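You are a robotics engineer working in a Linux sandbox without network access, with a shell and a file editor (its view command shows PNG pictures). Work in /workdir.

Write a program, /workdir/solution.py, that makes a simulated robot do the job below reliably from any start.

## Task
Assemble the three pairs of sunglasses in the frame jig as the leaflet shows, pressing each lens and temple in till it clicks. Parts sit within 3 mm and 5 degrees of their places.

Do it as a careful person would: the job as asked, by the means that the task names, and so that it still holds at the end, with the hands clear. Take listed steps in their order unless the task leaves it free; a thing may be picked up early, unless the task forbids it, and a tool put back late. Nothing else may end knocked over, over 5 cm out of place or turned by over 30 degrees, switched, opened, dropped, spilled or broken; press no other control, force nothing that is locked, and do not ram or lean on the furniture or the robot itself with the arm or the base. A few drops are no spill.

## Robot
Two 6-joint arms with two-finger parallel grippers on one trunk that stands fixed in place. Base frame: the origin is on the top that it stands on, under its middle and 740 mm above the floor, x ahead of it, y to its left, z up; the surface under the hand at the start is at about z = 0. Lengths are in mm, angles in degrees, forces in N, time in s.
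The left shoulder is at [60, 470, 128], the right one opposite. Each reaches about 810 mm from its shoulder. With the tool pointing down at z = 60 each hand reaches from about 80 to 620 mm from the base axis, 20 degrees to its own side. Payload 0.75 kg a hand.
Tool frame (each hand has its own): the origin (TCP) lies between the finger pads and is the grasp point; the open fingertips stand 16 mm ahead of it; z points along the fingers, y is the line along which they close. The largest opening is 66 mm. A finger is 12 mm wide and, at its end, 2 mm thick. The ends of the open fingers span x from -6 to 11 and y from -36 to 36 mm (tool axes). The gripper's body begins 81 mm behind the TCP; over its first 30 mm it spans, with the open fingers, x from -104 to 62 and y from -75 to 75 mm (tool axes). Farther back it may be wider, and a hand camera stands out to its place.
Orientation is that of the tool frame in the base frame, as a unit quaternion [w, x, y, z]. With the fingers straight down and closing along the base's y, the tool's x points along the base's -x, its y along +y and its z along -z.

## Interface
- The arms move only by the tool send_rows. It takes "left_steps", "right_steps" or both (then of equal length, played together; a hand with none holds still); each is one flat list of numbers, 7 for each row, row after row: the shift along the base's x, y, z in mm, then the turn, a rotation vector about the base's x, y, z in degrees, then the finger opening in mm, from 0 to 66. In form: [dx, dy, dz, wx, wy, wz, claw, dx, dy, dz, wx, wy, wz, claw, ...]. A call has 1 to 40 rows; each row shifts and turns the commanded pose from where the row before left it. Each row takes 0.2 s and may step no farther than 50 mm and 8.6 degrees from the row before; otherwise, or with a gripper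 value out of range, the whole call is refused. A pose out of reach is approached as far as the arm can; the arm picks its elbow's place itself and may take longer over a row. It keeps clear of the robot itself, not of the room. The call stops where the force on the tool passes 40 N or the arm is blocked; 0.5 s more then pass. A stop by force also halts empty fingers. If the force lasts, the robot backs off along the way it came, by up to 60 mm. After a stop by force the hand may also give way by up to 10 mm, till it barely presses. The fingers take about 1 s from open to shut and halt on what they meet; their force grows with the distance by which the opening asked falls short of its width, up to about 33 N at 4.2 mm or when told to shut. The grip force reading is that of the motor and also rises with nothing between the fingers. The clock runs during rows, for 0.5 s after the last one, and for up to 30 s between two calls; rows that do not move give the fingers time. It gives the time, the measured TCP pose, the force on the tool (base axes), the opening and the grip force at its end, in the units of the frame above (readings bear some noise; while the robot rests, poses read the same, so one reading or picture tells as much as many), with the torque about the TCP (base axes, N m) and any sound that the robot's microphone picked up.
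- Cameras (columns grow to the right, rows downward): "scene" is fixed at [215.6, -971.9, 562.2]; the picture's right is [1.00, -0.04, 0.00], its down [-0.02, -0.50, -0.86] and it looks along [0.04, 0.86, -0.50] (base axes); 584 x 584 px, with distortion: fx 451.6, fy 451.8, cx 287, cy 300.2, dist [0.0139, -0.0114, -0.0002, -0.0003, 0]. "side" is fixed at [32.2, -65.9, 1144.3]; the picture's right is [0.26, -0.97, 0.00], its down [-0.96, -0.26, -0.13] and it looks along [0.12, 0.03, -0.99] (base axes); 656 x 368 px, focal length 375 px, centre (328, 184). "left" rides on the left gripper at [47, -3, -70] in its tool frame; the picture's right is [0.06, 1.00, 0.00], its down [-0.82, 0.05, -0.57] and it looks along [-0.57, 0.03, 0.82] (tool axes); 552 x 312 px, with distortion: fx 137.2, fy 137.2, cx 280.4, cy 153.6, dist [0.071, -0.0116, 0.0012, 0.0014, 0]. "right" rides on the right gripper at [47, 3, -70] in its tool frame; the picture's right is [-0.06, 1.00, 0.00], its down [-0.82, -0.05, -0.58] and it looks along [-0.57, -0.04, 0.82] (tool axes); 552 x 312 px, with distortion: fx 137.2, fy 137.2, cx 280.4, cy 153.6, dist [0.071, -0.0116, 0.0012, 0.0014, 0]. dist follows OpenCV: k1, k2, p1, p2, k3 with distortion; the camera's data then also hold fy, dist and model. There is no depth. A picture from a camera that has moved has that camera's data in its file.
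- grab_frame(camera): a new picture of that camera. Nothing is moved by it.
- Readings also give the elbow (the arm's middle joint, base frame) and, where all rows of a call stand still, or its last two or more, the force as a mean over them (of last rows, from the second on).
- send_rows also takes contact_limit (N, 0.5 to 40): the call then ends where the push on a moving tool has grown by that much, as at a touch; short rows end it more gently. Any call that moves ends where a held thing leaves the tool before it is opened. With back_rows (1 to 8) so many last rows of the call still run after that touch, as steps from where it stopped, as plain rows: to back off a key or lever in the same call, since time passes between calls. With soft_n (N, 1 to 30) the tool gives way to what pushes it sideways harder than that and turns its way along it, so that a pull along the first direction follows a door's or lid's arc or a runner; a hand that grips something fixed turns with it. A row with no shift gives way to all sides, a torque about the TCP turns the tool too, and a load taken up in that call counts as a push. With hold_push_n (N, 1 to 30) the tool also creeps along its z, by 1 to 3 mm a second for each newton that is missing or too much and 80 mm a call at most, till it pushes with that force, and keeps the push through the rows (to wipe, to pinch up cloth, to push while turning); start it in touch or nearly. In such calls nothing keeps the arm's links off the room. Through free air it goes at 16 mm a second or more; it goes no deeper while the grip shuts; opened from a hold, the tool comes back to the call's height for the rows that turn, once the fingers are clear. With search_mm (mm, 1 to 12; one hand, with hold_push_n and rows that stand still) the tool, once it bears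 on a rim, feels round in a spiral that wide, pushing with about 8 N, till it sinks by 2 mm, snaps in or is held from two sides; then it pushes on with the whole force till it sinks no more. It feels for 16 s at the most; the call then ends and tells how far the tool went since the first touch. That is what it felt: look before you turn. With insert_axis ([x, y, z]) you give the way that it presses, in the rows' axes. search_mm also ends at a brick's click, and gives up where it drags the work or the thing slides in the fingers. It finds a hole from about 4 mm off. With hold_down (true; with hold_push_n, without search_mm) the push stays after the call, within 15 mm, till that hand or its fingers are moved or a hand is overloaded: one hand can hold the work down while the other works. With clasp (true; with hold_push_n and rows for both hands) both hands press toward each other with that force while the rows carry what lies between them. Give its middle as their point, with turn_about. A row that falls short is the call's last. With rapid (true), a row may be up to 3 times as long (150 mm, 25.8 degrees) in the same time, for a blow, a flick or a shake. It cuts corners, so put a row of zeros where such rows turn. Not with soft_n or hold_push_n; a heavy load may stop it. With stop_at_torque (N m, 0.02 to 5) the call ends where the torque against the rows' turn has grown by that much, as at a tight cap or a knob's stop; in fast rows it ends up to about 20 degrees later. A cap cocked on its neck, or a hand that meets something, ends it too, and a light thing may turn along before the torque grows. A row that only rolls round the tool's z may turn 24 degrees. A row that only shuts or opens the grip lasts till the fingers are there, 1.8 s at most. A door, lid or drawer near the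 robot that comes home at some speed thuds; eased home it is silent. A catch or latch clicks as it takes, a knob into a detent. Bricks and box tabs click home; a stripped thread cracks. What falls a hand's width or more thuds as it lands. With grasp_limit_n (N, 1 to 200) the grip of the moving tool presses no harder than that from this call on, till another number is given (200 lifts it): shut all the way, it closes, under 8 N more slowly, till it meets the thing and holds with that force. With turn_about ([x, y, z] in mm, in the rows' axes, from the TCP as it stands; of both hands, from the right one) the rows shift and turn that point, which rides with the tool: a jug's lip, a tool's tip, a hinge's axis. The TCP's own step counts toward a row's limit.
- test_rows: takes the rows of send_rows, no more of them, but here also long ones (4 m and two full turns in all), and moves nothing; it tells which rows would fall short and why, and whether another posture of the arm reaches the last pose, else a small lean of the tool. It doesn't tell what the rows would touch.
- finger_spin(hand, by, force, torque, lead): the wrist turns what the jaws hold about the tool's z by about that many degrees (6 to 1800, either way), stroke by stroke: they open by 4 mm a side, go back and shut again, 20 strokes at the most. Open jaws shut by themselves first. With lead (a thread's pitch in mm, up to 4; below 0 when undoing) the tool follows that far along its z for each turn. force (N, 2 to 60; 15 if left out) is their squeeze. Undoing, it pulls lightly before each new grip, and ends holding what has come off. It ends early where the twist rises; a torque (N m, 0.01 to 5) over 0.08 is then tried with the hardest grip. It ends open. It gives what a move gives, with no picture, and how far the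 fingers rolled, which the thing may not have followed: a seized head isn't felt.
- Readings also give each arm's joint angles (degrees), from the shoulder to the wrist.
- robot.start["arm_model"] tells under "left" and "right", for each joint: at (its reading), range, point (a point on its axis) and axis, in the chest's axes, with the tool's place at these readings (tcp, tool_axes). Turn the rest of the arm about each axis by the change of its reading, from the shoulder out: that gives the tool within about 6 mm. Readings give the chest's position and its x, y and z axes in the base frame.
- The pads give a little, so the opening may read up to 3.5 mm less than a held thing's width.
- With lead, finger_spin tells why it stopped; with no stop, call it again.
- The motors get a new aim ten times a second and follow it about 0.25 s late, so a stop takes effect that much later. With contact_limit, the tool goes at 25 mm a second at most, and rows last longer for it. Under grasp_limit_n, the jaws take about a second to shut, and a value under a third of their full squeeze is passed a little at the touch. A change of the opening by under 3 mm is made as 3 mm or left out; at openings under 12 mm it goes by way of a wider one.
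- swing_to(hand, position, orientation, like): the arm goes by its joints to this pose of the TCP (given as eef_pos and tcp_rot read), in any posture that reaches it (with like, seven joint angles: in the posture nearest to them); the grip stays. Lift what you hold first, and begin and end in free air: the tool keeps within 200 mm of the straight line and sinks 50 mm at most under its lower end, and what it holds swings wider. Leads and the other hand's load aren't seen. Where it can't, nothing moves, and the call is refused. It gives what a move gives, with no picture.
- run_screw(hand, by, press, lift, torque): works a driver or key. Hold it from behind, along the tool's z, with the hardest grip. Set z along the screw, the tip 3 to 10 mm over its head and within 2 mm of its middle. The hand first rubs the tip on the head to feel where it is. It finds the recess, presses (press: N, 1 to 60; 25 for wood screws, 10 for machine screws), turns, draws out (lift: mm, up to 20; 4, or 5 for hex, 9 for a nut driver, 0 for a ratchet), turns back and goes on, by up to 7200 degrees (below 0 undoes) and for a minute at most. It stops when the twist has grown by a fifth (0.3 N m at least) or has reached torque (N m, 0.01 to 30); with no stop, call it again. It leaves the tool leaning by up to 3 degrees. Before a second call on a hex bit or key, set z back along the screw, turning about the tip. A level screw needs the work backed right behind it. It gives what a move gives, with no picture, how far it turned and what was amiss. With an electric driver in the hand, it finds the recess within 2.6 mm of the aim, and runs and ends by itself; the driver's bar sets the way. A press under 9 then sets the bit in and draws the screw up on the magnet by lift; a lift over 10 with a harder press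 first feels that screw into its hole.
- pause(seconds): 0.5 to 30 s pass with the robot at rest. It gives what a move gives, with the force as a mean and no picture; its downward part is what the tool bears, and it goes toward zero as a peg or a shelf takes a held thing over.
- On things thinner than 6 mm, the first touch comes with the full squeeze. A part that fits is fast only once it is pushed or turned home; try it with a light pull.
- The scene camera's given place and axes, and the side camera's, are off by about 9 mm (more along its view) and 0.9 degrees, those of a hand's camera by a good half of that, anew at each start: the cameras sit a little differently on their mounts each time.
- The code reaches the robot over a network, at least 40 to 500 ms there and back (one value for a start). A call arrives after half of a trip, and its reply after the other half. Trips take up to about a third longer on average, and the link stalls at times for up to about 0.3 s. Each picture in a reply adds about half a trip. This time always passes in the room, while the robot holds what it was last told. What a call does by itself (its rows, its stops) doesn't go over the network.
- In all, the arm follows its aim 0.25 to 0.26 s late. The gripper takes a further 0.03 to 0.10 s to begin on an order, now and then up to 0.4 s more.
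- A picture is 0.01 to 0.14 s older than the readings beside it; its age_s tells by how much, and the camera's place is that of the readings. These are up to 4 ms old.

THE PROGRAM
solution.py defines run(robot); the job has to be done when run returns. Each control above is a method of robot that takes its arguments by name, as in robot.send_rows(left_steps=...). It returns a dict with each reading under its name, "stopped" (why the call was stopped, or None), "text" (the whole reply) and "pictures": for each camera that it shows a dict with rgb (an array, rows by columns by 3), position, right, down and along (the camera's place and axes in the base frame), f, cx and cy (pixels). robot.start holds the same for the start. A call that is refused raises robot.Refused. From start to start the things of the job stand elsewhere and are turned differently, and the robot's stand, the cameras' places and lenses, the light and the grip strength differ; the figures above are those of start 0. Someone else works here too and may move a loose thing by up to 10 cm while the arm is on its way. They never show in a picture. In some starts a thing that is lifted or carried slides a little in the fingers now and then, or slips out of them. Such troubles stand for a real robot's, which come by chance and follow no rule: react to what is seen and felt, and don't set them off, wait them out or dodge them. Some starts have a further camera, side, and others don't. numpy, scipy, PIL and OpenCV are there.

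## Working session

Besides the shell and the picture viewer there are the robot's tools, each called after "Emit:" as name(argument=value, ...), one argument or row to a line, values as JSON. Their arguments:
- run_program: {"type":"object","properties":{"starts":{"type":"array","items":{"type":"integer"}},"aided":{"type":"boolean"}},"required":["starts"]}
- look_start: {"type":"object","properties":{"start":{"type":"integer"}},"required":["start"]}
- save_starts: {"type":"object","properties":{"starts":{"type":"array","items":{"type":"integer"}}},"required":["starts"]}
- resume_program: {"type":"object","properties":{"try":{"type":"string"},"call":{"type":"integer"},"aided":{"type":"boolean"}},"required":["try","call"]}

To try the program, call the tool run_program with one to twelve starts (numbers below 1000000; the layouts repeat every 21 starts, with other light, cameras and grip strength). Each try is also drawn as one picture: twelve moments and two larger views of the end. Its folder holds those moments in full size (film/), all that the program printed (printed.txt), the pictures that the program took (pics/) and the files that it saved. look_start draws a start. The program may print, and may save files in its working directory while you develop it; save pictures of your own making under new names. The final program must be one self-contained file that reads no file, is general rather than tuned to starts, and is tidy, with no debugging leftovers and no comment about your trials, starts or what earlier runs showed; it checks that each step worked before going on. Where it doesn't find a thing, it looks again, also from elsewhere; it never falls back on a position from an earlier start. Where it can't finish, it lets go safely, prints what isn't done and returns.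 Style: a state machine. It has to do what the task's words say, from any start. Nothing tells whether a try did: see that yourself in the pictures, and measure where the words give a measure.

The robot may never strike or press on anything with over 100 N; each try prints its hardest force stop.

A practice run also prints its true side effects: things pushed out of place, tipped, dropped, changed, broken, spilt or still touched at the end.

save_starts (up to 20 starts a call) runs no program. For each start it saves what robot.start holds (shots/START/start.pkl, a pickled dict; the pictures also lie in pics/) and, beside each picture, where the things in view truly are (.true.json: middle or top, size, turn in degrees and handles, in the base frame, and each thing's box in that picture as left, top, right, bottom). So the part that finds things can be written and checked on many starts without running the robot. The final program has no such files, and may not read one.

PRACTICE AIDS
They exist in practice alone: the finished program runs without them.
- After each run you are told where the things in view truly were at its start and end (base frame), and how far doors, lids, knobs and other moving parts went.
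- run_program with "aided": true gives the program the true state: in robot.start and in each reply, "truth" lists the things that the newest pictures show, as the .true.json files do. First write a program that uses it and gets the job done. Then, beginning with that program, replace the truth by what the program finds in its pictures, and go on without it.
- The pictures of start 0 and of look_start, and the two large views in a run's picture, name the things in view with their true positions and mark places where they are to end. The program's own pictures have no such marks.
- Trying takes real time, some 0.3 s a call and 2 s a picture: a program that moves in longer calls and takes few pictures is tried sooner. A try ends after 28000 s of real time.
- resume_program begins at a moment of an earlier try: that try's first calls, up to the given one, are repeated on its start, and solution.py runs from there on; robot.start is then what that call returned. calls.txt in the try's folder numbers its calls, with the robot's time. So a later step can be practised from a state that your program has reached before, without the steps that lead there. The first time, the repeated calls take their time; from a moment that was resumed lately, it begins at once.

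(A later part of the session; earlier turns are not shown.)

```bash
cd /workdir && cat src/h_handling.py src/d_arm.py && cat mk.py ed.py
```

```text
# ---------------------------------------------------------------- looking closely

def survey(room, arm, swing):
    """Pictures of the arm's side of the workplace from above."""
    shots, arm.claw = [], OPEN
    for k, y in enumerate((40, 180, 320) if arm.sign > 0 else (-80, -210, -340, -470)):
        for x in (-110, 110)[::(-1) ** k]:
            q = first_reached(arm, [arm.viewpoint((x, y, 0), 280, -arm.sign * (90 - swing), tilt) for tilt in range(0, 50, 10)])
            if q is not None:
                room.go(arm, q)
                shots.append(arm.look())
    return shots


def sights(room, arm, points, distance, count):
    """Joints for some free views of points, from directions well apart."""
    middle, floor, gauge = points.mean(0), room.relief(), room.gauge(arm)
    along = heading(np.linalg.svd((points - middle)[:, :2], full_matrices=False)[2][0])
    camera, options = arm.foresee(np.eye(4)), []
    for yaw, tilt, farther in itertools.product((90, 60, 120, -90, -60, -120), (-25, 0, 20, 38, 52), (1, 1.35, 1.8)):
        tool = arm.viewpoint(middle, distance * farther, along + yaw, tilt)
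        q = arm.joints(tool)
        if q is None:
            continue
        camera.pose = tool @ arm.camera
        rays = points + np.linspace(0.12, 0.9, 10)[:, None, None] * (camera.pose[:3, 3] - points)
        shown = np.mean(camera.shows(points) & (rays[..., 2] > floor(rays)).all(0))
        if shown > 0.5 and gauge(arm.body(q)).min() > 16:
            options.append((q, unit(camera.pose[:3, 3] - middle), 3 * shown - 2 * farther))
    chosen = []
    while options and len(chosen) < count:
        last = chosen[-1][0] if chosen else arm.q
        worth = [value - effort(last, q) / 300 + 2 * min([norm(way - other[1]) for other in chosen] + [0.8 if chosen else 0.5 * way[2]])
                 for q, way, value in options]
        chosen.append(options.pop(int(np.argmax(worth))))
    return [q for q, _, _ in chosen]


def close_ups(room, arms, points, distance, count):
    """Pictures of some points by the first arm that has several views of them."""
    for arm in arms:
        room.park(arm.other)
        arm.claw, shots = OPEN, []
        for q in sights(room, arm, points, distance, count):
            room.go(arm, q)
            shots.append(arm.look())
        if len(shots) > 1:
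            break
    return shots


def held_within(tool, pose, spreads):
    """Prior for the pose of a held part, from its spreads about the pads in the tool's axes."""
    axes, lever = tool[:3, :3], pose[:3, 3] - carry(tool, PADS)
    steps = np.block([[axes, np.radians(np.cross(axes.T, lever)).T], [np.zeros((3, 3)), axes]]) * spreads
    return np.linalg.inv(steps @ steps.T)


def measure_load(room, arm, settled):
    """Measures how a part sits between the fingers. Once settled, it is taken to have slid only if that shows clearly."""
    shot, part = arm.look(), arm.load
    shots, pose = without([shot], [other for other in room.parts if other is not part]), shot.tool @ inverse(arm.grip)
    found = fit_part(part, shots, pose, held_within(shot.tool, pose, [2, 0.6, 2, 2, 4, 2]), (6, 4, 2, 1, 0.7))
    still = fit_part(part, shots, pose, held_within(shot.tool, pose, [0.2, 0.1, 0.2, 0.2, 0.4, 0.2]), (1.5, 1, 0.7))
    print('   in hand', shot.n, found.score, still.score, found.count, arm.opening, difference(inverse(shot.tool) @ found.pose, inverse(arm.grip)))  # dev
    part.quality = max(found.score, still.score)
    if still.score > found.score - 0.1 * (settled or part.kind == "lens"):
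        found = still
    arm.grip, part.pose = inverse(found.pose) @ shot.tool, found.pose
    return shot


def register(room, shot, front):
    """The small step from the jig's frame to that of the arm that took a picture of a seated front."""
    shot, = without([shot], [part for part in room.parts if part.kind == "temple" or not part.done], 2)
    shot.free &= 1 - shot.cover(SEATS, np.eye(4), 1)
    found = fit_part(front, [shot], front.pose, information(1.5, 1.5, 1.2, 0.3, 0.3, 0.3))
    print('   front', shot.n, found.score, found.count, difference(found.pose, front.pose))  # dev
    if found.score < 0.5:
        front.known, front.looks = False, 0
        raise Setback("the front is not seen in its seat")
    return found.pose @ inverse(front.pose)


def measure_plug(room, arm, front, watched):
    """Measures how the arm holds a temple, with both cameras if it is watched; gives the step to the arm's frame."""
    temple, shots = arm.load, [arm.look()]
    temple.pose = arm.pose @ inverse(arm.grip)
    step = register(room, shots[0], front)
    if watched:
        shot = arm.other.look()
        shot.free &= 1 - shot.cover(fingers(arm.opening), arm.pose, 3)
        shot.pose = step @ inverse(register(room, shot, front)) @ shot.pose
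        shots.append(shot)
    stem = Model(temple.model.pieces[2:])
    found = fit(lambda at, reach: [group for shot in shots for group in stem.observe(shot, at, reach)],
                temple.pose, held_within(arm.pose, temple.pose, [1.5, 0.6, 1.5, 1, 2.5, 1]), (4, 2.5, 1.5, 1, 0.7))
    print('   plug', found.score, found.count, difference(found.pose, temple.pose), inverse(found.pose)[:3, :3] @ (shots[-1].pose[:3, 3] - found.pose[:3, 3]))  # dev
    if found.score < 0.75:
        raise Setback("a temple does not sit in the fingers as it should")
    arm.grip, temple.pose = inverse(found.pose) @ arm.pose, found.pose
    temple.leftness += 3 * leftness(temple, shots[1:])
    return step
# ---------------------------------------------------------------- an arm

class Setback(Exception):
    """A step did not go as planned and has to be tried anew."""


FRICTION_BAND = np.array([0.18, 0.6, 0.4, 0.2, 0.2, 0.2])
IDLE_BAND, LOAD_FRICTION = np.array([0.16, 0.46, 0.33, 0.14, 0.21, 0.17]), np.array([0, 0.5, 0.3, 0.3, 0, 0])
CREEP = np.array([0.17, 0.03, 0.1, 0.2, 0.2, 0.2])
JOINT_STIFFNESS = np.array([43.0, 265.0, 227.0, 78.0, 37.0, 10.4])
WEIGHT_SHARES, SAG = np.array([0.27, 0.465, 0.265]), np.array([0, 0.19, 0.11, 0.47, 0.25, 0])
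STEP_NOISE = np.array([0.04, 0.06, 0.06, 0.15, 0.07, 0.15])
OPEN, EMPTY, MID_REACH = 66.0, 1.5, 350.0


def sagging(q):
    """How far the arm's own weight turns each joint."""
    heights = [WEIGHT_SHARES @ np.array(links(np.zeros(3), q + step))[:, 2, 3] for step in np.r_[[np.zeros(6)], 0.01 * np.eye(6)]]
    return SAG * (heights[0] - heights[1:]) / 0.01


class Friction:
    """Running estimate of how the joints follow their aims.

    A joint only creeps until its aim lies beyond a lead plus or minus a band; both grow with the weight
    that it bears. Whenever the tool is told to turn, it also takes up a small unknown twist, which stays
    as long as it is only shifted.
    """

    def __init__(self):
        self.state, self.sag = np.r_[np.zeros(6), IDLE_BAND, 0, 0, 0], np.zeros(6)
        self.spread = np.diag(np.r_[0.25 * FRICTION_BAND, 0.25 * FRICTION_BAND, 0, 0, 0] ** 2)

    def band(self, sag):
        return self.state[6:12] + LOAD_FRICTION * np.abs(sag)

    def aim(self, q, way=0):
        """The aims that bring the joints to rest at q, each turning its way."""
        sag = sagging(q)
        return q + self.state[:6] - sag + way * self.band(sag)

    def disturb(self, drift, twist=0.0):
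        if twist:
            self.state[12:] = self.spread[12:] = self.spread[:, 12:] = 0
        self.spread += np.diag(np.r_[drift * FRICTION_BAND * [0.3, 1, 1, 1, 1, 0.3], 0.3 * drift * FRICTION_BAND, [twist] * 3] ** 2)

    def pull(self, gaps, twisting):
        return gaps + twisting @ self.state[12:] - self.state[:6] + self.sag

    def response(self, gaps, twisting):
        """How far the joints will move; twisting tells how a twist of the tool changes their aims."""
        pull, band = self.pull(gaps, twisting), self.band(self.sag)
        return pull - (1 - CREEP) * np.clip(pull, -band, band)

    def slack(self, gaps, twisting):
        """How far the aims could grow before the joints move."""
        return np.maximum(self.band(self.sag) - self.pull(gaps, twisting), 0)

    def learn(self, gaps, twisting, moved, noise):
        pull, band = self.pull(gaps, twisting), self.band(self.sag)
        way = np.where(np.abs(moved) > CREEP * band + 1.5 * noise, np.sign(moved), np.sign(pull) * (np.abs(pull) > band))
        share = np.where(way == 0, CREEP, 1)
        rows = np.c_[-np.diag(share), -np.diag(way * (1 - CREEP)), share[:, None] * twisting]
        gain = self.spread @ rows.T @ np.linalg.inv(rows @ self.spread @ rows.T + np.diag(noise**2))
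        self.state += gain @ (moved - share * pull + way * (1 - CREEP) * band)
        self.state[6:12] = np.clip(self.state[6:12], 0.3 * IDLE_BAND, 3 * IDLE_BAND)
        self.spread -= gain @ rows @ self.spread


class Arm:
    """One arm with its camera. Poses are true ones in the jig's frame, joints are as they are read."""

    def __init__(self, robot, side):
        self.robot, self.side, self.sign = robot, side, 1 if side == "left" else -1
        start = robot.start
        self.shoulder = np.add(start["chest position"], start["arm_model"][side]["point"][1])
        self.mount, self.offsets, self.friction = shift(-MID_REACH), np.zeros(6), Friction()
        self.claw, self.load, self.grip, self.other, self.clicked = OPEN, None, np.eye(4), None, False
        self.note(start)
        self.command, self.adrift = self.read_pose, True
        self.view = Shot(start["pictures"][side])
        self.read_camera = self.camera = inverse(self.read_pose) @ self.view.pose

    def note(self, reply):
        w, x, y, z = reply[self.side + "_tcp_rot"]
        self.read_pose = frame(Rotation.from_quat([x, y, z, w]).as_matrix(), reply[self.side + "_eef_pos"])
        q = backward(self.shoulder, self.read_pose)
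        angles = np.delete(reply[self.side + "_joint angles"], 2) * np.where([1, 0, 0, 1, 0, 1], -self.sign, 1)
        slopes = jacobian(self.shoulder, q)
        self.q = q + np.linalg.solve(slopes.T @ slopes + 0.7 * np.eye(6), 0.7 * np.clip(angles - q, -0.5, 0.5))
        self.opening, self.reply, self.friction.sag = reply[self.side + "_grip_width"], reply, sagging(self.q)

    def hear(self, reply):
        self.note(reply)
        self.other.note(reply)
        self.clicked |= any(sound in str(reply.get("heard")) for sound in ("snap", "click"))

    def place(self, q):
        return self.mount @ forward(self.shoulder, q + self.offsets)

    @property
    def pose(self):
        return self.place(self.q)

    @property
    def aim(self):
        return backward(self.shoulder, self.command)

    def joints(self, pose):
        """Joints for a pose; None where it is out of reach."""
        q = backward(self.shoulder, inverse(self.mount) @ pose)
        if q is None or (q - self.offsets < JOINT_LOW).any() or (q - self.offsets > JOINT_HIGH).any():
            return None
        return q - self.offsets

    def reach(self, pose):
        """Joints for a pose or, where that is just too far, for one a little nearer."""
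        inward = unit(carry(self.mount, self.shoulder) - carry(pose, (0, 0, -HAND)))
        for way in np.arange(0, 12, 0.25):
            q = self.joints(shift(*way * inward) @ pose)
            if q is not None:
                return q
        raise Setback(f"the {self.side} arm cannot reach that far")

    def bulk(self, q):
        """Points on the hand's body and the forearm."""
        elbow, _, tool = links(self.shoulder, q + self.offsets)
        return carry(self.mount, np.r_[carry(tool, HAND_SKIN), carry(elbow @ ry(q[2] - 90), FOREARM_SKIN)])

    def body(self, q):
        """Points on the forearm, the hand, its fingers and its load."""
        points = finger_skin(self.claw if self.load is None else self.opening)
        if self.load is not None:
            points = np.r_[points, carry(inverse(self.grip), self.load.spine)]
        return np.r_[self.bulk(q), carry(self.place(q), points)]

    def anchor(self):
        """Gives the arm an absolute goal where it is, so that its commanded pose is known exactly."""
        goal = forward(self.shoulder, self.friction.aim(self.q))
        x, y, z, w = Rotation.from_matrix(goal[:3, :3]).as_quat().tolist()
        try:
            self.hear(self.robot.swing_to(hand=self.side, position=goal[:3, 3].tolist(), orientation=[w, x, y, z],
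                                          like=self.reply[self.side + "_joint angles"]))
            self.command, self.adrift = self.read_pose if self.reply["stopped"] else goal, False
        except self.robot.Refused:
            pass

    def send(self, commands, **options):
        """Sends one row for each commanded pose; tells whether all of them ran."""
        for first in range(0, len(commands), 40):
            poses = [self.command, *commands[first:first + 40]]
            rows = [float(v) for a, b in zip(poses, poses[1:]) for v in (*difference(b, a), self.claw)]
            self.hear(self.robot.send_rows(**{self.side + "_steps": rows}, **options))
            if self.reply["stopped"] or "out of reach" in self.reply["text"]:
                self.command, self.adrift = self.read_pose, True
                return False
            self.command = poses[-1]
        return True

    def play(self, aims, **options):
        return self.send([forward(self.shoulder, aim) for aim in aims], **options)

    def paced(self, aims, length=45.0, angle=8.2):
        """The aims with as many between them as the limits of a row ask for."""
        rows, last = [], self.aim
        for aim in aims:
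            ways = [forward(self.shoulder, q) for q in np.linspace(last, aim, 9)]
            longest = np.max([(norm(step[:3]) / length, norm(step[3:]) / angle)
                              for step in map(difference, ways[1:], ways)])
            rows += list(np.linspace(last, aim, int(8 * longest) + 2)[1:])
            last = aim
        return rows

    def drive(self, aims, length=45.0):
        self.friction.disturb(0.06, 0.25)
        if not self.play(self.paced(aims, length)):
            raise Setback(f"the {self.side} arm was stopped on its way")

    def travel(self, waypoints):
        """A quick move by the joints through free air."""
        before = [self.q, *waypoints][-2]
        way = np.sign(waypoints[-1] - before) * (np.abs(waypoints[-1] - before) > FRICTION_BAND)
        aims = [self.friction.aim(q) for q in waypoints[:-1]] + [self.friction.aim(waypoints[-1], way)]
        self.drive(np.repeat(aims, 2, axis=0), 45.0 if self.load is None else 32.0)
        self.friction.disturb(0.15)
        self.learn_from(before, 0.35 * FRICTION_BAND + 0.1)

    def learn_from(self, before, noise):
        twisting = np.linalg.inv(jacobian(self.shoulder, self.q))[:, 3:]
        self.friction.learn(self.aim - before, twisting, self.q - before, noise)

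    def line(self, goal, pace):
        """Joints along the straight way to a pose, and the way each joint turns there."""
        poses = between(self.pose, goal, steps_needed(self.pose, goal, pace, pace / 2))
        path = np.array([self.q] + [self.reach(pose) for pose in poses])
        return path, np.clip(np.diff(path, axis=0) * len(poses) / 0.04, -1, 1)

    def glide(self, goal, pace=6.0, force=None):
        """A straight move in which each joint's aim leads it by its friction, ending in a push if one is given."""
        path, ways = self.line(goal, pace)
        aims = list(map(self.friction.aim, path, [ways[0], *ways]))
        if force is not None:
            aims += list(aims[-1] + np.linspace(0, 1, 2 + int(norm(force) / 3))[1:, None] * self.strain(force))
        self.drive(aims + aims[-1:])
        if force is None and not self.adrift:
            self.learn_from(path[0], 0.2 * FRICTION_BAND + 0.06)

    def descend(self, goal, point, tolerance=1.5):
        """Glides down to a pose, if need be anew, till a point on the tool is near its place and the shoulder leads."""
        if self.adrift:
            self.anchor()
        for again in (True, True, True, False):
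            shoulder = self.q[1]
            self.glide(goal)
            miss = carry(goal, point) - carry(self.pose, point)
            print('   descend', miss, difference(goal, self.pose)[3:], self.q[1] - shoulder)  # dev
            if not again or (norm(miss * [1, 1, 0.35]) < tolerance and self.q[1] > shoulder + 0.08):
                return
            self.glide(raised(goal, 16))

    def strain(self, force):
        """The turn of the joints' aims with which the fingertips exert a force."""
        slopes = jacobian(self.shoulder, self.q)
        levers = slopes[:3] + np.radians(np.cross(slopes[3:].T, FINGERTIP * self.read_pose[:3, 2])).T
        return np.degrees(np.degrees(levers.T @ (force @ self.mount[:3, :3])) / 1000 / JOINT_STIFFNESS)

    def pressing(self, step, most=32):
        """Presses down harder and harder till a click is heard, yielding each force."""
        base = self.friction.aim(self.q, self.line(raised(self.pose, -1), 6)[1][-1])
        for force in range(step, most + 1, step):
            if self.clicked or not self.play(self.paced([base + self.strain(np.array([0, 0, -force]))] * 3)):
                return
            yield force

    def relax(self):
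        """Puts each aim in the middle of its joint's band, so that the arm neither presses nor creeps."""
        self.drive([self.friction.aim(self.q)])

    def inch(self, point, miss, weights=(1, 1, 0.3), free=True):
        """One small shift of the command, chosen so that a point on the tool makes up for a miss.

        The shoulder is kept bearing on its friction, so that the tool can go on sinking evenly.
        """
        aiming = np.linalg.inv(jacobian(self.shoulder, self.aim))
        slopes = np.array([carry(self.place(self.q + 0.01 * step), point) for step in np.eye(6)]).T
        slopes = 100 * (slopes - carry(self.pose, point)[:, None])
        before, gaps, random = self.q, self.aim - self.q, np.random.default_rng(0)
        best = np.zeros(3)
        for spread in (10, 4, 1.5, 0.5, 0.15):
            shifts = np.r_[[best], best + random.normal(0, spread, (2000, 3))]
            ahead = gaps + shifts @ aiming[:, :3].T
            moves, slack = self.friction.response(ahead, aiming[:, 3:]), self.friction.slack(ahead, aiming[:, 3:])
            cost = norm(np.c_[(moves @ slopes.T - miss) * weights, 0.05 * shifts, 0.12 * moves * norm(slopes.T), 6 * slack[:, 1]])
            best = shifts[np.where(norm(shifts) > 1.1, cost, np.inf).argmin()]
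        if not self.send([shift(*best) @ self.command] * 2):
            raise Setback(f"the {self.side} arm was stopped on its way")
        if free:
            self.friction.disturb(0.04)
            self.friction.learn(self.aim - before, aiming[:, 3:], self.q - before, STEP_NOISE)

    def sink(self, point, goal, patience=2):
        """Lowers a point on the tool in small steps, steering it over a goal, till it is there or bears on something."""
        miss, stalls = goal - carry(self.pose, point), 0
        for _ in range(16):
            if miss[2] > -0.5 or norm(miss[:2]) > 3 or stalls == patience:
                break
            self.inch(point, np.maximum(miss, [-np.inf, -np.inf, min(-1.2, miss[2] / 3)]), free=miss[2] < -2.5)
            before, miss = miss, goal - carry(self.pose, point)
            stalls += -2.5 < miss[2] < before[2] + 0.3
        return miss

    def lower(self, goal, point, height, tolerance, patience=2):
        """Brings a point on the tool down to its place at a pose, from some height on in small steps."""
        for _ in range(4):
            self.descend(raised(goal, height), point)
            miss = self.sink(point, carry(goal, point), patience)
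            print('   sunk', miss)  # dev
            if norm(miss[:2]) < tolerance:
                return
            self.glide(raised(goal, height + 16))
        raise Setback(f"the {self.side} arm cannot be steered finely enough")

    def set_claw(self, claw, rows=3, **options):
        """Opens or shuts the fingers while the arm stands still."""
        self.claw = min(claw, OPEN)
        self.send([self.command] * rows, **options)

    def shut(self, squeeze):
        self.set_claw(0, 10, grasp_limit_n=squeeze)

    def look(self):
        """A picture with the fingers masked out."""
        shot = Shot(self.robot.grab_frame(camera=self.side)["pictures"][self.side])
        shot.q, shot.opening, shot.tool = self.q, self.opening, self.pose
        shot.pose = shot.tool @ self.camera
        shot.free &= 1 - shot.cover(fingers(self.opening), shot.tool, 2)
        return shot

    def foresee(self, tool):
        """The camera as it would stand with the tool in a pose, and what its fingers would leave free."""
        shot = copy.copy(self.view)
        shot.pose = tool @ self.camera
        shot.free = self.view.free & 1 - shot.cover(fingers(self.claw if self.load is None else self.opening), tool, 2)
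        return shot

    def viewpoint(self, target, distance, yaw, tilt=0.0, lean=0.0):
        """Tool pose from which the camera has a clear sight of a point."""
        return shift(*target) @ rz(yaw) @ DOWN @ ry(-tilt) @ rx(lean) @ shift(*[0.1 * distance, 0, -distance] - self.camera[:3, 3])
"""mk.py: dev build of solution.py; 'final' = sources only, dev lines stripped"""
import sys,glob,re
src='\n\n'.join(open(f).read() for f in sorted(glob.glob('/workdir/src/*.py')))
if sys.argv[1:]==['final']:
    src=''.join(l for l in src.splitlines(True) if not l.rstrip().endswith('# dev')); src=re.sub(r'\n{4,}','\n\n\n',src)
else:
    for f in ['harness.py','p_plain.py']+(sys.argv[1:] or ['p_run.py']): src+='\n\n'+open('/workdir/'+f).read()
compile(src,'solution.py','exec'); open('/workdir/solution.py','w').write(src)
def sub(f,old,new,cnt=1):
    f='/workdir/src/'+f.removesuffix('.py')+'.py'; s=open(f).read(); assert old in s,(f,old); open(f,'w').write(s.replace(old,new,cnt))
def between(f,a,b,new):
    f='/workdir/src/'+f.removesuffix('.py')+'.py'; s=open(f).read(); i=s.index(a); j=s.index(b,i) if b else len(s); open(f,'w').write(s[:i]+new+s[j:])
```

```bash
cd /workdir && cat src/f_room.py && grep -n "STATIONS =" -A3 src/b_models.py
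```

```text
# ---------------------------------------------------------------- the parts, and keeping clear of things

class Part:
    """A front, a lens or a temple. Its colour is that of its pair; side is 1 for left and -1 for right."""

    def __init__(self, kind, pose=None, side=-1, colour=None):
        self.kind, self.pose, self.colour = kind, pose, colour
        self.known, self.done, self.jammed, self.looks = False, False, False, 0
        self.quality, self.redness, self.leftness = 0.0, 0.0, 0.0
        self.set_side(side)

    def set_side(self, side):
        self.side = side
        if self.kind == "front":
            self.model, self.spine = Model(front_pieces()), front_spine()
            self.stamp = stamp((self.spine, 1, 0))
        elif self.kind == "lens":
            self.model, self.spine = Model(lens_pieces(side), "tinted"), lens_spine(side)
            self.stamp = stamp((self.spine, 1, 0), (level(eye_ring(5) * [1, side], 1.2), -0.7, 0))
        else:
            self.model, self.spine = Model(temple_pieces(side)), temple_spine(side)
            beyond = np.array([2.5 * self.spine[-1] - 1.5 * self.spine[-2], (0, 0, -6)])
            self.stamp = stamp((self.spine[3:], 0.93, -0.35), (self.spine[:3], 0.07, 0.25), (beyond, -0.15, 0))

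    @property
    def points(self):
        return carry(self.pose, self.spine)

    @property
    def middle(self):
        return self.points.mean(0)

    @property
    def face(self):
        """Which side of a lying temple is on top."""
        return 1 if self.pose[2, 1] > 0 else -1

    @property
    def upside_down(self):
        """Whether a part has to be turned over first; a lens then looks like one of the other hand."""
        return self.face != WORKING_FACE if self.kind == "temple" else self.leftness * self.side < 0

    def prefer(self, rivals):
        """Takes on the pose of a rival that suits the pictures clearly better."""
        best = max(rivals, key=lambda rival: rival.quality, default=self)
        if best.quality > max(self.quality + 0.05, LIKELY[self.kind]):
            self.pose, self.quality = best.pose, best.quality
            self.set_side(best.side)
            print('   instead', self.quality, self.middle)  # dev

    def __str__(self):  # dev
        return f"{self.colour} {self.kind} {self.side}"  # dev


def stamp(*groups):
    """Points with a weight for each of the two cues; the points of a group share its weights."""
    return (np.concatenate([points for points, *_ in groups]),
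            np.concatenate([np.tile(weights, (len(points), 1)) / len(points) for points, *weights in groups]))


WORKING_FACE = -1
LIKELY, SURE, CERTAIN = {"front": 0.3, "lens": 0.3, "temple": 0.33}, {"front": 0.5, "lens": 0.4, "temple": 0.5}, 0.72
PART_RADIUS, ARM_RADIUS, SHOULDER_RADIUS, FAR = 3.3, 9.0, 118.0, 30.0


class Room:
    """What stands where, and ways for the arms between it."""

    def __init__(self, arms):
        self.arms, self.parts = arms, []
        arms[0].other, arms[1].other = arms[1], arms[0]
        self.fixtures = {"jig": (np.eye(4), [JIG_PLATE] + SEATS)}

    @property
    def loose(self):
        return [part for part in self.parts if not part.done]

    def hiding(self, part):
        """The parts whose pixels are left out when a part is looked at; a lens lies on a front, not under it."""
        return [other for other in self.parts if other is not part and (other.known or other.quality > SURE[other.kind])
                and (part.kind, other.kind) != ("lens", "front")]

    def relief(self):
        """A function that gives the height of the fixtures under points."""
        chart = Chart(*WORKPLACE, 2.0)
        cells, heights = chart.points(0), np.zeros(chart.grid.shape[:2])
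        for name, (pose, pieces) in self.fixtures.items():
            for piece in pieces if name != "leaflet" else []:
                heights = np.maximum(heights, covered(cells, pose, piece, 0) * piece[:, 2].max())

        def floor(points):
            index = np.clip(np.rint((points[..., :2] - chart.grid[0, 0]) / chart.cell), 0, np.subtract(heights.shape, 1))
            return heights[tuple(np.moveaxis(index.astype(int), -1, 0))]
        return floor

    def gauge(self, arm, skip=(), ground=0.0):
        """A function that gives the distance of points, up to a limit, from all but the arm and the skipped things."""
        other, shoulder = arm.other, carry(arm.mount, arm.shoulder)
        blocks = [*self.fixtures.values(), (arm.mount, TRUNK), (other.mount @ shift(*other.shoulder[:2]), PEDESTAL),
                  (arm.mount @ shift(*arm.shoulder[:2]), PEDESTAL), (np.eye(4), NEIGHBOURS)]
        blocks = [(inverse(pose), np.min(pieces, 1), np.max(pieces, 1)) for pose, pieces in blocks]
        things = [part.points for part in self.parts if part not in (*skip, arm.load, other.load)]
        trees = [(cKDTree(np.concatenate(things)), PART_RADIUS)] if things else []
        if other not in skip:
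            trees.append((cKDTree(other.body(other.q)), ARM_RADIUS))

        def distance(points):
            nearest = np.minimum(np.minimum(points[:, 2] - ground, FAR), norm(points - shoulder) - SHOULDER_RADIUS)
            for into, low, high in blocks:
                local = carry(into, points)
                near = ((local > low.min(0) - FAR) & (local < high.max(0) + FAR)).all(1)
                if near.any():
                    beyond = np.maximum(low - local[near, None], local[near, None] - high)
                    gaps = norm(np.maximum(beyond, 0)) + np.minimum(beyond.max(-1), 0)
                    nearest[near] = np.minimum(nearest[near], gaps.min(1))
            for tree, radius in trees:
                nearest = np.minimum(nearest, tree.query(points, distance_upper_bound=radius + FAR)[0] - radius)
            return nearest
        return distance

    @staticmethod
    def is_free(arm, start, goal, distance, margin):
        """Whether a move by the joints keeps the margin, or near its ends as much as these have."""
        bodies = [arm.body(q) for q in np.linspace(start, goal, 4)]
        length = 3 * norm(np.diff(bodies, axis=0)).max()
        count, ends = int(length / margin) + 2, [distance(bodies[0]).min(), distance(bodies[-1]).min()]
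        for k in sorted(range(1, count), key=lambda k: -(k & -k)):
            way = length * k / count
            needed = min(margin, ends[0] - 2 + 0.15 * way, ends[1] - 2 + 0.15 * (length - way))
            if distance(arm.body(start + (goal - start) * k / count)).min() < max(needed, 1):
                return False
        return True

    @staticmethod
    def escapes(arm, q):
        """Joints with the tool higher, drawn back, or drawn in towards the shoulder."""
        pose, up = arm.place(q), np.array([0, 0, 1.0])
        inward, back = unit((carry(arm.mount, arm.shoulder) - pose[:3, 3]) * [1, 1, 0]), -pose[:3, 2]
        moves = [height * up for height in (35, 80, 150)] + [60 * back, 130 * back, 90 * inward + 50 * up, 60 * inward + 170 * up]
        reached = [arm.joints(shift(*move) @ pose) for move in moves]
        return [each for each in reached if each is not None] + [q - [0, angle, 0, 0, 0, 0] for angle in (5, 12, 24)]

    def route(self, arm, goal, skip=()):
        """Waypoints of a free way to the goal's joints."""
        distance = self.gauge(arm, skip)
        spare = [home(arm), *self.escapes(arm, arm.q), *self.escapes(arm, goal)]
        random = np.random.default_rng(0)
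        for margin, extra in ((20, 0), (10, 0), (10, 25), (7, 60)):
            for end in (arm.q, goal) * extra:
                spare.append(np.clip(end + random.normal([0, -8, 0, 0, 0, 0], [12, 10, 15, 15, 15, 15]), JOINT_LOW, JOINT_HIGH))
            stops = np.array([arm.q, goal] + [q for q in spare if distance(arm.body(q)).min() > margin])
            costs, free = effort(stops[:, None], stops) + 8, set()
            while True:
                total, previous = dijkstra(costs, indices=1, return_predecessors=True)
                if np.isinf(total[0]):
                    break
                path = [0]
                while path[-1] != 1:
                    path.append(previous[path[-1]])
                for a, b in zip(path, path[1:]):
                    if (a, b) not in free and not self.is_free(arm, stops[a], stops[b], distance, margin):
                        costs[a, b] = costs[b, a] = 0
                        break
                    free.add((a, b))
                else:
                    return list(stops[path[1:]])
        raise Setback(f"the {arm.side} arm finds no free way")

    def go(self, arm, goal, skip=()):
        if arm.adrift:
            arm.anchor()
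        arm.travel(self.route(arm, arm.reach(goal) if goal.ndim == 2 else goal, skip))

    def park(self, arm):
        if np.abs(arm.q - home(arm)).max() > 5:
            self.go(arm, home(arm))
            arm.anchor()


def effort(start, goal):
    return np.abs(goal - start) @ [1.5, 1.5, 1, 0.5, 0.5, 0.4]


def home(arm):
    """Joints with the hand high up and out of the other arm's way."""
    return backward(arm.shoulder, shift(300, arm.sign * 420, 250) @ DOWN)
36:STATIONS = {"red": 80.0, "brown": 0.0, "black": -80.0}
37-LENS_COLOURS = {"red": "grey", "brown": "orange", "black": "green"}
38-PRINTED_EYE = (27.67, (0, 0.72), (-2.32, -0.37), (-1.57, 0.01), (-0.89, 0.01), (0.47, -0.12), (0.28, 0.08), (0.1, 0))
39-JIG_PLATE = box((-125.3, 122.7), (-97, 97), (0, JIG_TOP))
```

```bash
cd /workdir && cat src/i_planning.py
```

```text
# ---------------------------------------------------------------- planning how to take a part and where to put it

PADS = np.array([PAD_MIDDLE, 0, FINGERTIP])
TIPPED = -110.0
EASE = np.array([14, 14, 22, 14, 14, 14])


def pinch(point, yaw, tilt, shallow=False):
    """Tool pose with the fingertips' lowest corners level with a point, and beside it the pads or, if shallow, those corners."""
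    corner = shift(np.clip(tilt / 7, -4.2, 4.2) * shallow, 0, 5 * abs(np.sin(np.radians(tilt))))
    return shift(*point) @ rz(yaw) @ corner @ DOWN @ ry(-tilt) @ shift(*-PADS)


def temple_grip(side, face, height, slant, depth=1.8):
    """Tool pose in a temple's frame: across its width from one face, pointing by the slant towards its plug."""
    below, point, above = [[np.interp(height + step, TEMPLE[:, 2], TEMPLE[:, k]) for k in range(3)] for step in (-4, 0, 4)]
    bend = heading(np.subtract(above, below)[::-2])
    return shift(*np.multiply(point, (1, -side, 1))) @ ry(bend) @ rz(-90 * face) @ ry(-90) @ pinch((0, 0, -depth), 0, -slant)


class Grip:
    """A way to take a part. Both tool poses are in the part's frame: as the part is taken, and as it is then held."""

    def __init__(self, held, width, spare, cost, taking=None):
        self.held, self.width, self.opening, self.cost = held, width, width + spare, cost
        self.taking = held if taking is None else taking


def rolled(pose, held, lean):
    """A grip on a lying temple with the fingers level, or leaning; the temple rolls into line as they shut."""
    tool = pose @ held
    axis, pads = unit(np.cross(tool[:3, 1], pose[:3, 1])), carry(tool, PADS)
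    roll = lean - np.degrees(np.arctan(tool[2, 1] / np.cross(axis, tool[:3, 1])[2]))
    return inverse(pose) @ nudged(shift(*pads), np.r_[0, 0, 0, roll * axis]) @ shift(*-pads) @ tool


def by_faces(held):
    """The grip on a temple that stood on its edge, hook down, instead of lying flat."""
    pads = carry(held, PADS)
    return shift(*pads) @ rz(90 * np.sign(held[1, 2])) @ shift(*-pads) @ held


def resting(part, grip):
    """The pose in which a held part is laid down; a temple held by its faces is left to topple."""
    if part.kind != "temple":
        return np.eye(4)
    if abs(grip[0, 2]) > abs(grip[1, 2]):
        return lying(part.side, WORKING_FACE) @ rz(-50) @ ry(13)
    return lying(part.side, -np.sign(grip[1, 2]))


def lens_pinch(side, angle):
    """Middle, direction, width and cost of a grip across a lens."""
    outline = carry(rz(-angle), lens_pieces(side)[0])
    across = outline[np.abs(outline[:, 1]) < 6, 0]
    return carry(rz(angle), ((across.min() + across.max()) / 2, 0, -0.5)), angle, np.ptp(across), 2 * (angle != 0) + (angle % 90 != 0)


def grips(part, purpose):
    """Ways to take a part for a purpose, the better ones first."""
    found = []
    if part.kind == "temple":
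        choices = [(35, 29, 42), (30, 23, 36), (0,)] if purpose != "set aside" else [(55, 75, 35, 95, 20, 115, 132), (0, 22, -22, 42, -42), (0, 11, -11, 20, -20)]
        for (i, height), (j, slant), (_, lean) in itertools.product(*map(enumerate, choices)):
            held = temple_grip(part.side, part.face, height, slant)
            width, cost = 2 * np.interp(height, *TEMPLE[:, 2:4].T) - 1.3, 0.4 * (i + j) + abs(lean) / 4
            found += [Grip(held, width, spare, cost + 1.5 * (spare < 12), rolled(part.pose, held, lean)) for spare in (16, 9)]
    else:
        pinches = [lens_pinch(part.side, angle) for angle in ((0,) if purpose == "assemble" else (0, 90, 25, -25, 55, -55))]
        if part.kind == "front":
            walls = [(point + [0, EYE_CENTRE], heading(way)) for point, way in zip(eye_ring(3.3), eye_ring(1) - eye_ring(0))]
            pinches = [((-0.4, eye * EYE_CENTRE, 0), 0, 46.0, 0) for eye in (1, -1)]
            pinches += [((x, eye * y, 0), eye * normal, 6.0, 3) for (x, y), normal in walls[:28:2] if 22 < y < 52 for eye in (1, -1)]
        tilts = (-34, -28) if purpose == "turn over" else (0, 12, -12, 24, -24, 34, -34)
        for (point, normal, width, cost), yaw, tilt, spare in itertools.product(pinches, (90, -90), tilts, (12, 7)):
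            slanting_view = max(tilt, 0) / 4 if part.kind == "lens" and purpose == "assemble" else 0
            found.append(Grip(pinch(point, normal + yaw, tilt, part.kind == "lens"), width, spare,
                              cost + abs(tilt) / 15 + 0.3 * (tilt < 0) + 1.5 * (spare < 12) + slanting_view))
    return sorted(found, key=lambda grip: grip.cost)


def backed(tool, distance):
    """The tool drawn up by a distance, keeping the middle between its fingers."""
    across = tool[:3, 1]
    return shift(*distance * unit([0, 0, 1] - across[2] * across)) @ tool


def access(arm, tool, grip, gauge, loose=()):
    """How the hand fares on its way down to a pose: a cost, infinite if it cannot get there, and loose parts in its way."""
    poses = [backed(tool, distance) for distance in (2.5, 12, 30)]
    joints = [arm.joints(pose) for pose in [tool, *poses]]
    if any(q is None for q in joints):
        return np.inf, []
    tips = np.concatenate([carry(pose, finger_skin(grip.opening)) for pose in poses]
                          + [carry(poses[0], finger_skin(opening)) for opening in ((grip.opening + grip.width) / 2, grip.width)])
    bulk = np.concatenate([arm.bulk(q) for q in joints[1::2]])
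    clearance = min(gauge(tips).min(), gauge(bulk).min() - 9)
    if clearance < 0.3:
        return np.inf, []
    gaps = [min(cKDTree(tips - [0, 0, 2]).query(part.points)[0].min() - PART_RADIUS, cKDTree(bulk).query(part.points)[0].min() - 14)
            if norm(part.middle - tool[:3, 3]) < 220 else FAR for part in loose]
    strained = np.maximum(EASE - np.minimum(joints - JOINT_LOW, JOINT_HIGH - joints).min(0), 0).sum() / 7
    cost = strained + 1.5 * max(2.4 - clearance, 0) + sum(max(3 - gap, 0) + 6 * (gap < 0.7) for gap in gaps)
    return cost, [part for part, gap in zip(loose, gaps) if gap < 0.7]


def lying_over(points, parts, reach, rise):
    """The parts that come within reach of some points as seen from above, and there lie higher by more than a rise."""
    gaps = [part.points[:, None] - points for part in parts]
    return [part for part, gap in zip(parts, gaps) if np.any(norm(gap[..., :2]) < reach)
            and np.median(gap[..., 2][norm(gap[..., :2]) < reach]) > rise]


class Move:
    """A way to take a part: by which arm and grip, what for, and which parts have to go first."""

    def __init__(self, part, arm, grip, purpose, blockers):
        self.part, self.arm, self.grip, self.purpose, self.blockers = part, arm, grip, purpose, blockers


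def best_move(room, part, purpose, goal=None, host=None):
    """The cheapest way to take a part in order to "assemble" it at a goal, to "turn over" or to "set aside"; or None."""
    others, best, least = [other for other in room.loose if other is not part], None, np.inf
    weighing = lying_over(part.points, others, 6, 1.2)
    if goal is not None:
        weighing += lying_over(carry(goal, part.spine), others, 13, -FAR)
    ground = min(carry(part.pose, np.concatenate(part.model.pieces))[:, 2].min(), 0) - 1.5
    arms = room.arms[1:] if part.kind == "temple" and purpose == "assemble" else room.arms
    gauges = [room.gauge(arm, [*room.loose, arm.other, host], ground) for arm in arms]
    for grip, (arm, gauge) in itertools.product(grips(part, purpose), zip(arms, gauges)):
        cost, blockers = grip.cost, weighing
        for tool in [part.pose @ grip.taking] + ([] if goal is None else [goal @ grip.held]):
            if cost < least:
                more, beside = access(arm, tool, grip, gauge, others)
                cost, blockers = cost + more, blockers + beside
        if cost < least:
            best, least = Move(part, arm, grip, purpose, blockers), cost
            best.cost = cost  # dev
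    return best


def first_move(room, move):
    """The move itself if nothing is in its way, or else one that sets aside what is."""
    waiting = [move.part]
    while True:
        clearing = (best_move(room, part, "set aside") for part in move.blockers if part not in waiting)
        before = next(filter(None, clearing), None)
        if before is None:
            return move
        move = before
        waiting.append(move.part)


def way_up(room, arm):
    """Poses by which a load comes free: straight up, or if something overhangs it, up a little and then out."""
    gauge, start = room.gauge(arm, [*room.loose, arm.other], -FAR), arm.pose
    for length, height, angle in itertools.product((0, 30, 60), (30, 20, 10), range(0, 360, 30)):
        slide = shift(*length * rz(angle)[:3, 0])
        poses = [raised(start, height), slide @ raised(start, height), slide @ raised(start, 45)]
        joints = [arm.joints(pose) for pose in [poses[0], *between(*poses[:2], 4), poses[2]]]
        gaps = [0 if q is None else gauge(arm.body(q)).min() for q in joints]
        if min(gaps) > 2 and gaps[-1] > (12 if length else 6):
            return poses if length else [raised(start, 30)]
    return [raised(start, 30)]


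def free_place(room, arm, rest):
    """A bare place on the mat where the arm can lay its load in some pose, and where it can be taken for the assembly."""
    part, right = copy.copy(arm.load), room.arms[1]
    taker, own = arm if part.kind == "front" else right, Grip(arm.grip, arm.opening, 10, 0)
    lowest = min(carry(rest, np.r_[np.concatenate(part.model.pieces), carry(arm.grip, finger_skin(own.opening))])[:, 2].min(),
                 carry(rest @ arm.grip, HAND_SKIN)[:, 2].min() - 10)
    beside, gauges = room.gauge(arm, [arm.other], -FAR), {each: room.gauge(each, [each.other]) for each in room.arms}
    places = []
    for x, y, yaw in itertools.product(range(-240, 150, 20), range(-500, 400, 25), range(0, 360, 30)):
        pose = shift(x, y, -lowest) @ rz(yaw) @ rest
        points = carry(pose, part.spine[::3])
        room_around = beside(points).min() if (points[:, 1] > WORKPLACE[1][0] + 15).all() else 0
        if room_around > 12:
            places.append((norm(np.array([x + 150, y - 150 * taker.sign])) / 100 - min(room_around, 28) / 4, pose))
    best = np.inf, None
    for cost, pose in sorted(places, key=lambda place: place[0]):
        if cost > best[0]:
            break
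        part.pose = pose
        cost += access(arm, pose @ arm.grip, own, gauges[arm])[0]
        if part.kind == "temple" and cost < best[0]:
            grip = grips(part, "assemble")[0]
            cost += access(taker, pose @ grip.taking, grip, gauges[taker])[0]
        if cost < best[0]:
            best = cost, pose
    if best[1] is None:
        raise Setback("there is no room to lay a part down")
    return best[1]


def meeting(room, giver):
    """Where the other arm can take over an upright temple from its other face: the temple's pose and that grip."""
    temple, taker, options = giver.load, giver.other, []
    grip = temple_grip(temple.side, np.sign(giver.grip[1, 2]), carry(giver.grip, PADS)[2] + 42, 30, 5)
    gauges = [room.gauge(arm, [arm.other]) for arm in (giver, taker)]
    for x, y, z, yaw in itertools.product(range(-200, 1, 50), (-60, 0, 60), range(50, 260, 50), range(0, 360, 20)):
        pose = shift(x, y, z) @ rz(yaw)
        joints = [giver.joints(pose @ giver.grip), taker.joints(pose @ grip), taker.joints(pose @ grip @ shift(z=-50))]
        if all(q is not None for q in joints):
            ease = min(np.minimum(q - JOINT_LOW, JOINT_HIGH - q).min() for q in joints)
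            options.append((min(ease, 22) - (z + x) / 25, pose, joints))
    for _, pose, joints in sorted(options, key=lambda option: -option[0]):
        if min(gauge(arm.body(q)).min() for gauge, arm, q in zip(gauges, (giver, taker), joints)) > 25:
            return pose, grip
    raise Setback("there is no room to hand a temple over")


def watch_point(room, arm, mouth):
    """Joints with which the arm's camera sees a socket across the other camera's line of sight; None if there are none."""
    holder, point = arm.other, mouth[:3, 3] + [0, 0, 5]
    lowest = cKDTree(holder.body(holder.reach(raised(mouth @ holder.grip, -PLUG_LENGTH))))
    gauge, sight = room.gauge(arm), room.gauge(holder, [arm])
    options = itertools.product(range(115, 260, 15), (55, 45, 65, 35), range(-60, 31, 10), (0, 20, -20))
    for distance, tilt, yaw, lean in sorted(options, key=lambda o: o[0] / np.cos(np.radians(o[2])) ** 2 + abs(o[1] - 55) + abs(o[3])):
        tool = nudged(shift(*point), [0, 0, 0, *lean * arm.viewpoint(point, distance, yaw, tilt)[:3, 2]]) @ shift(*-point)
        tool = tool @ arm.viewpoint(point, distance, yaw, tilt)
        q = arm.joints(tool)
        if q is not None and sight(np.linspace(point, (tool @ arm.camera)[:3, 3], 24)[5:]).min() > 7:
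            body = arm.body(q)
            if gauge(body).min() > 14 and lowest.query(body)[0].min() > 20:
                return q
```

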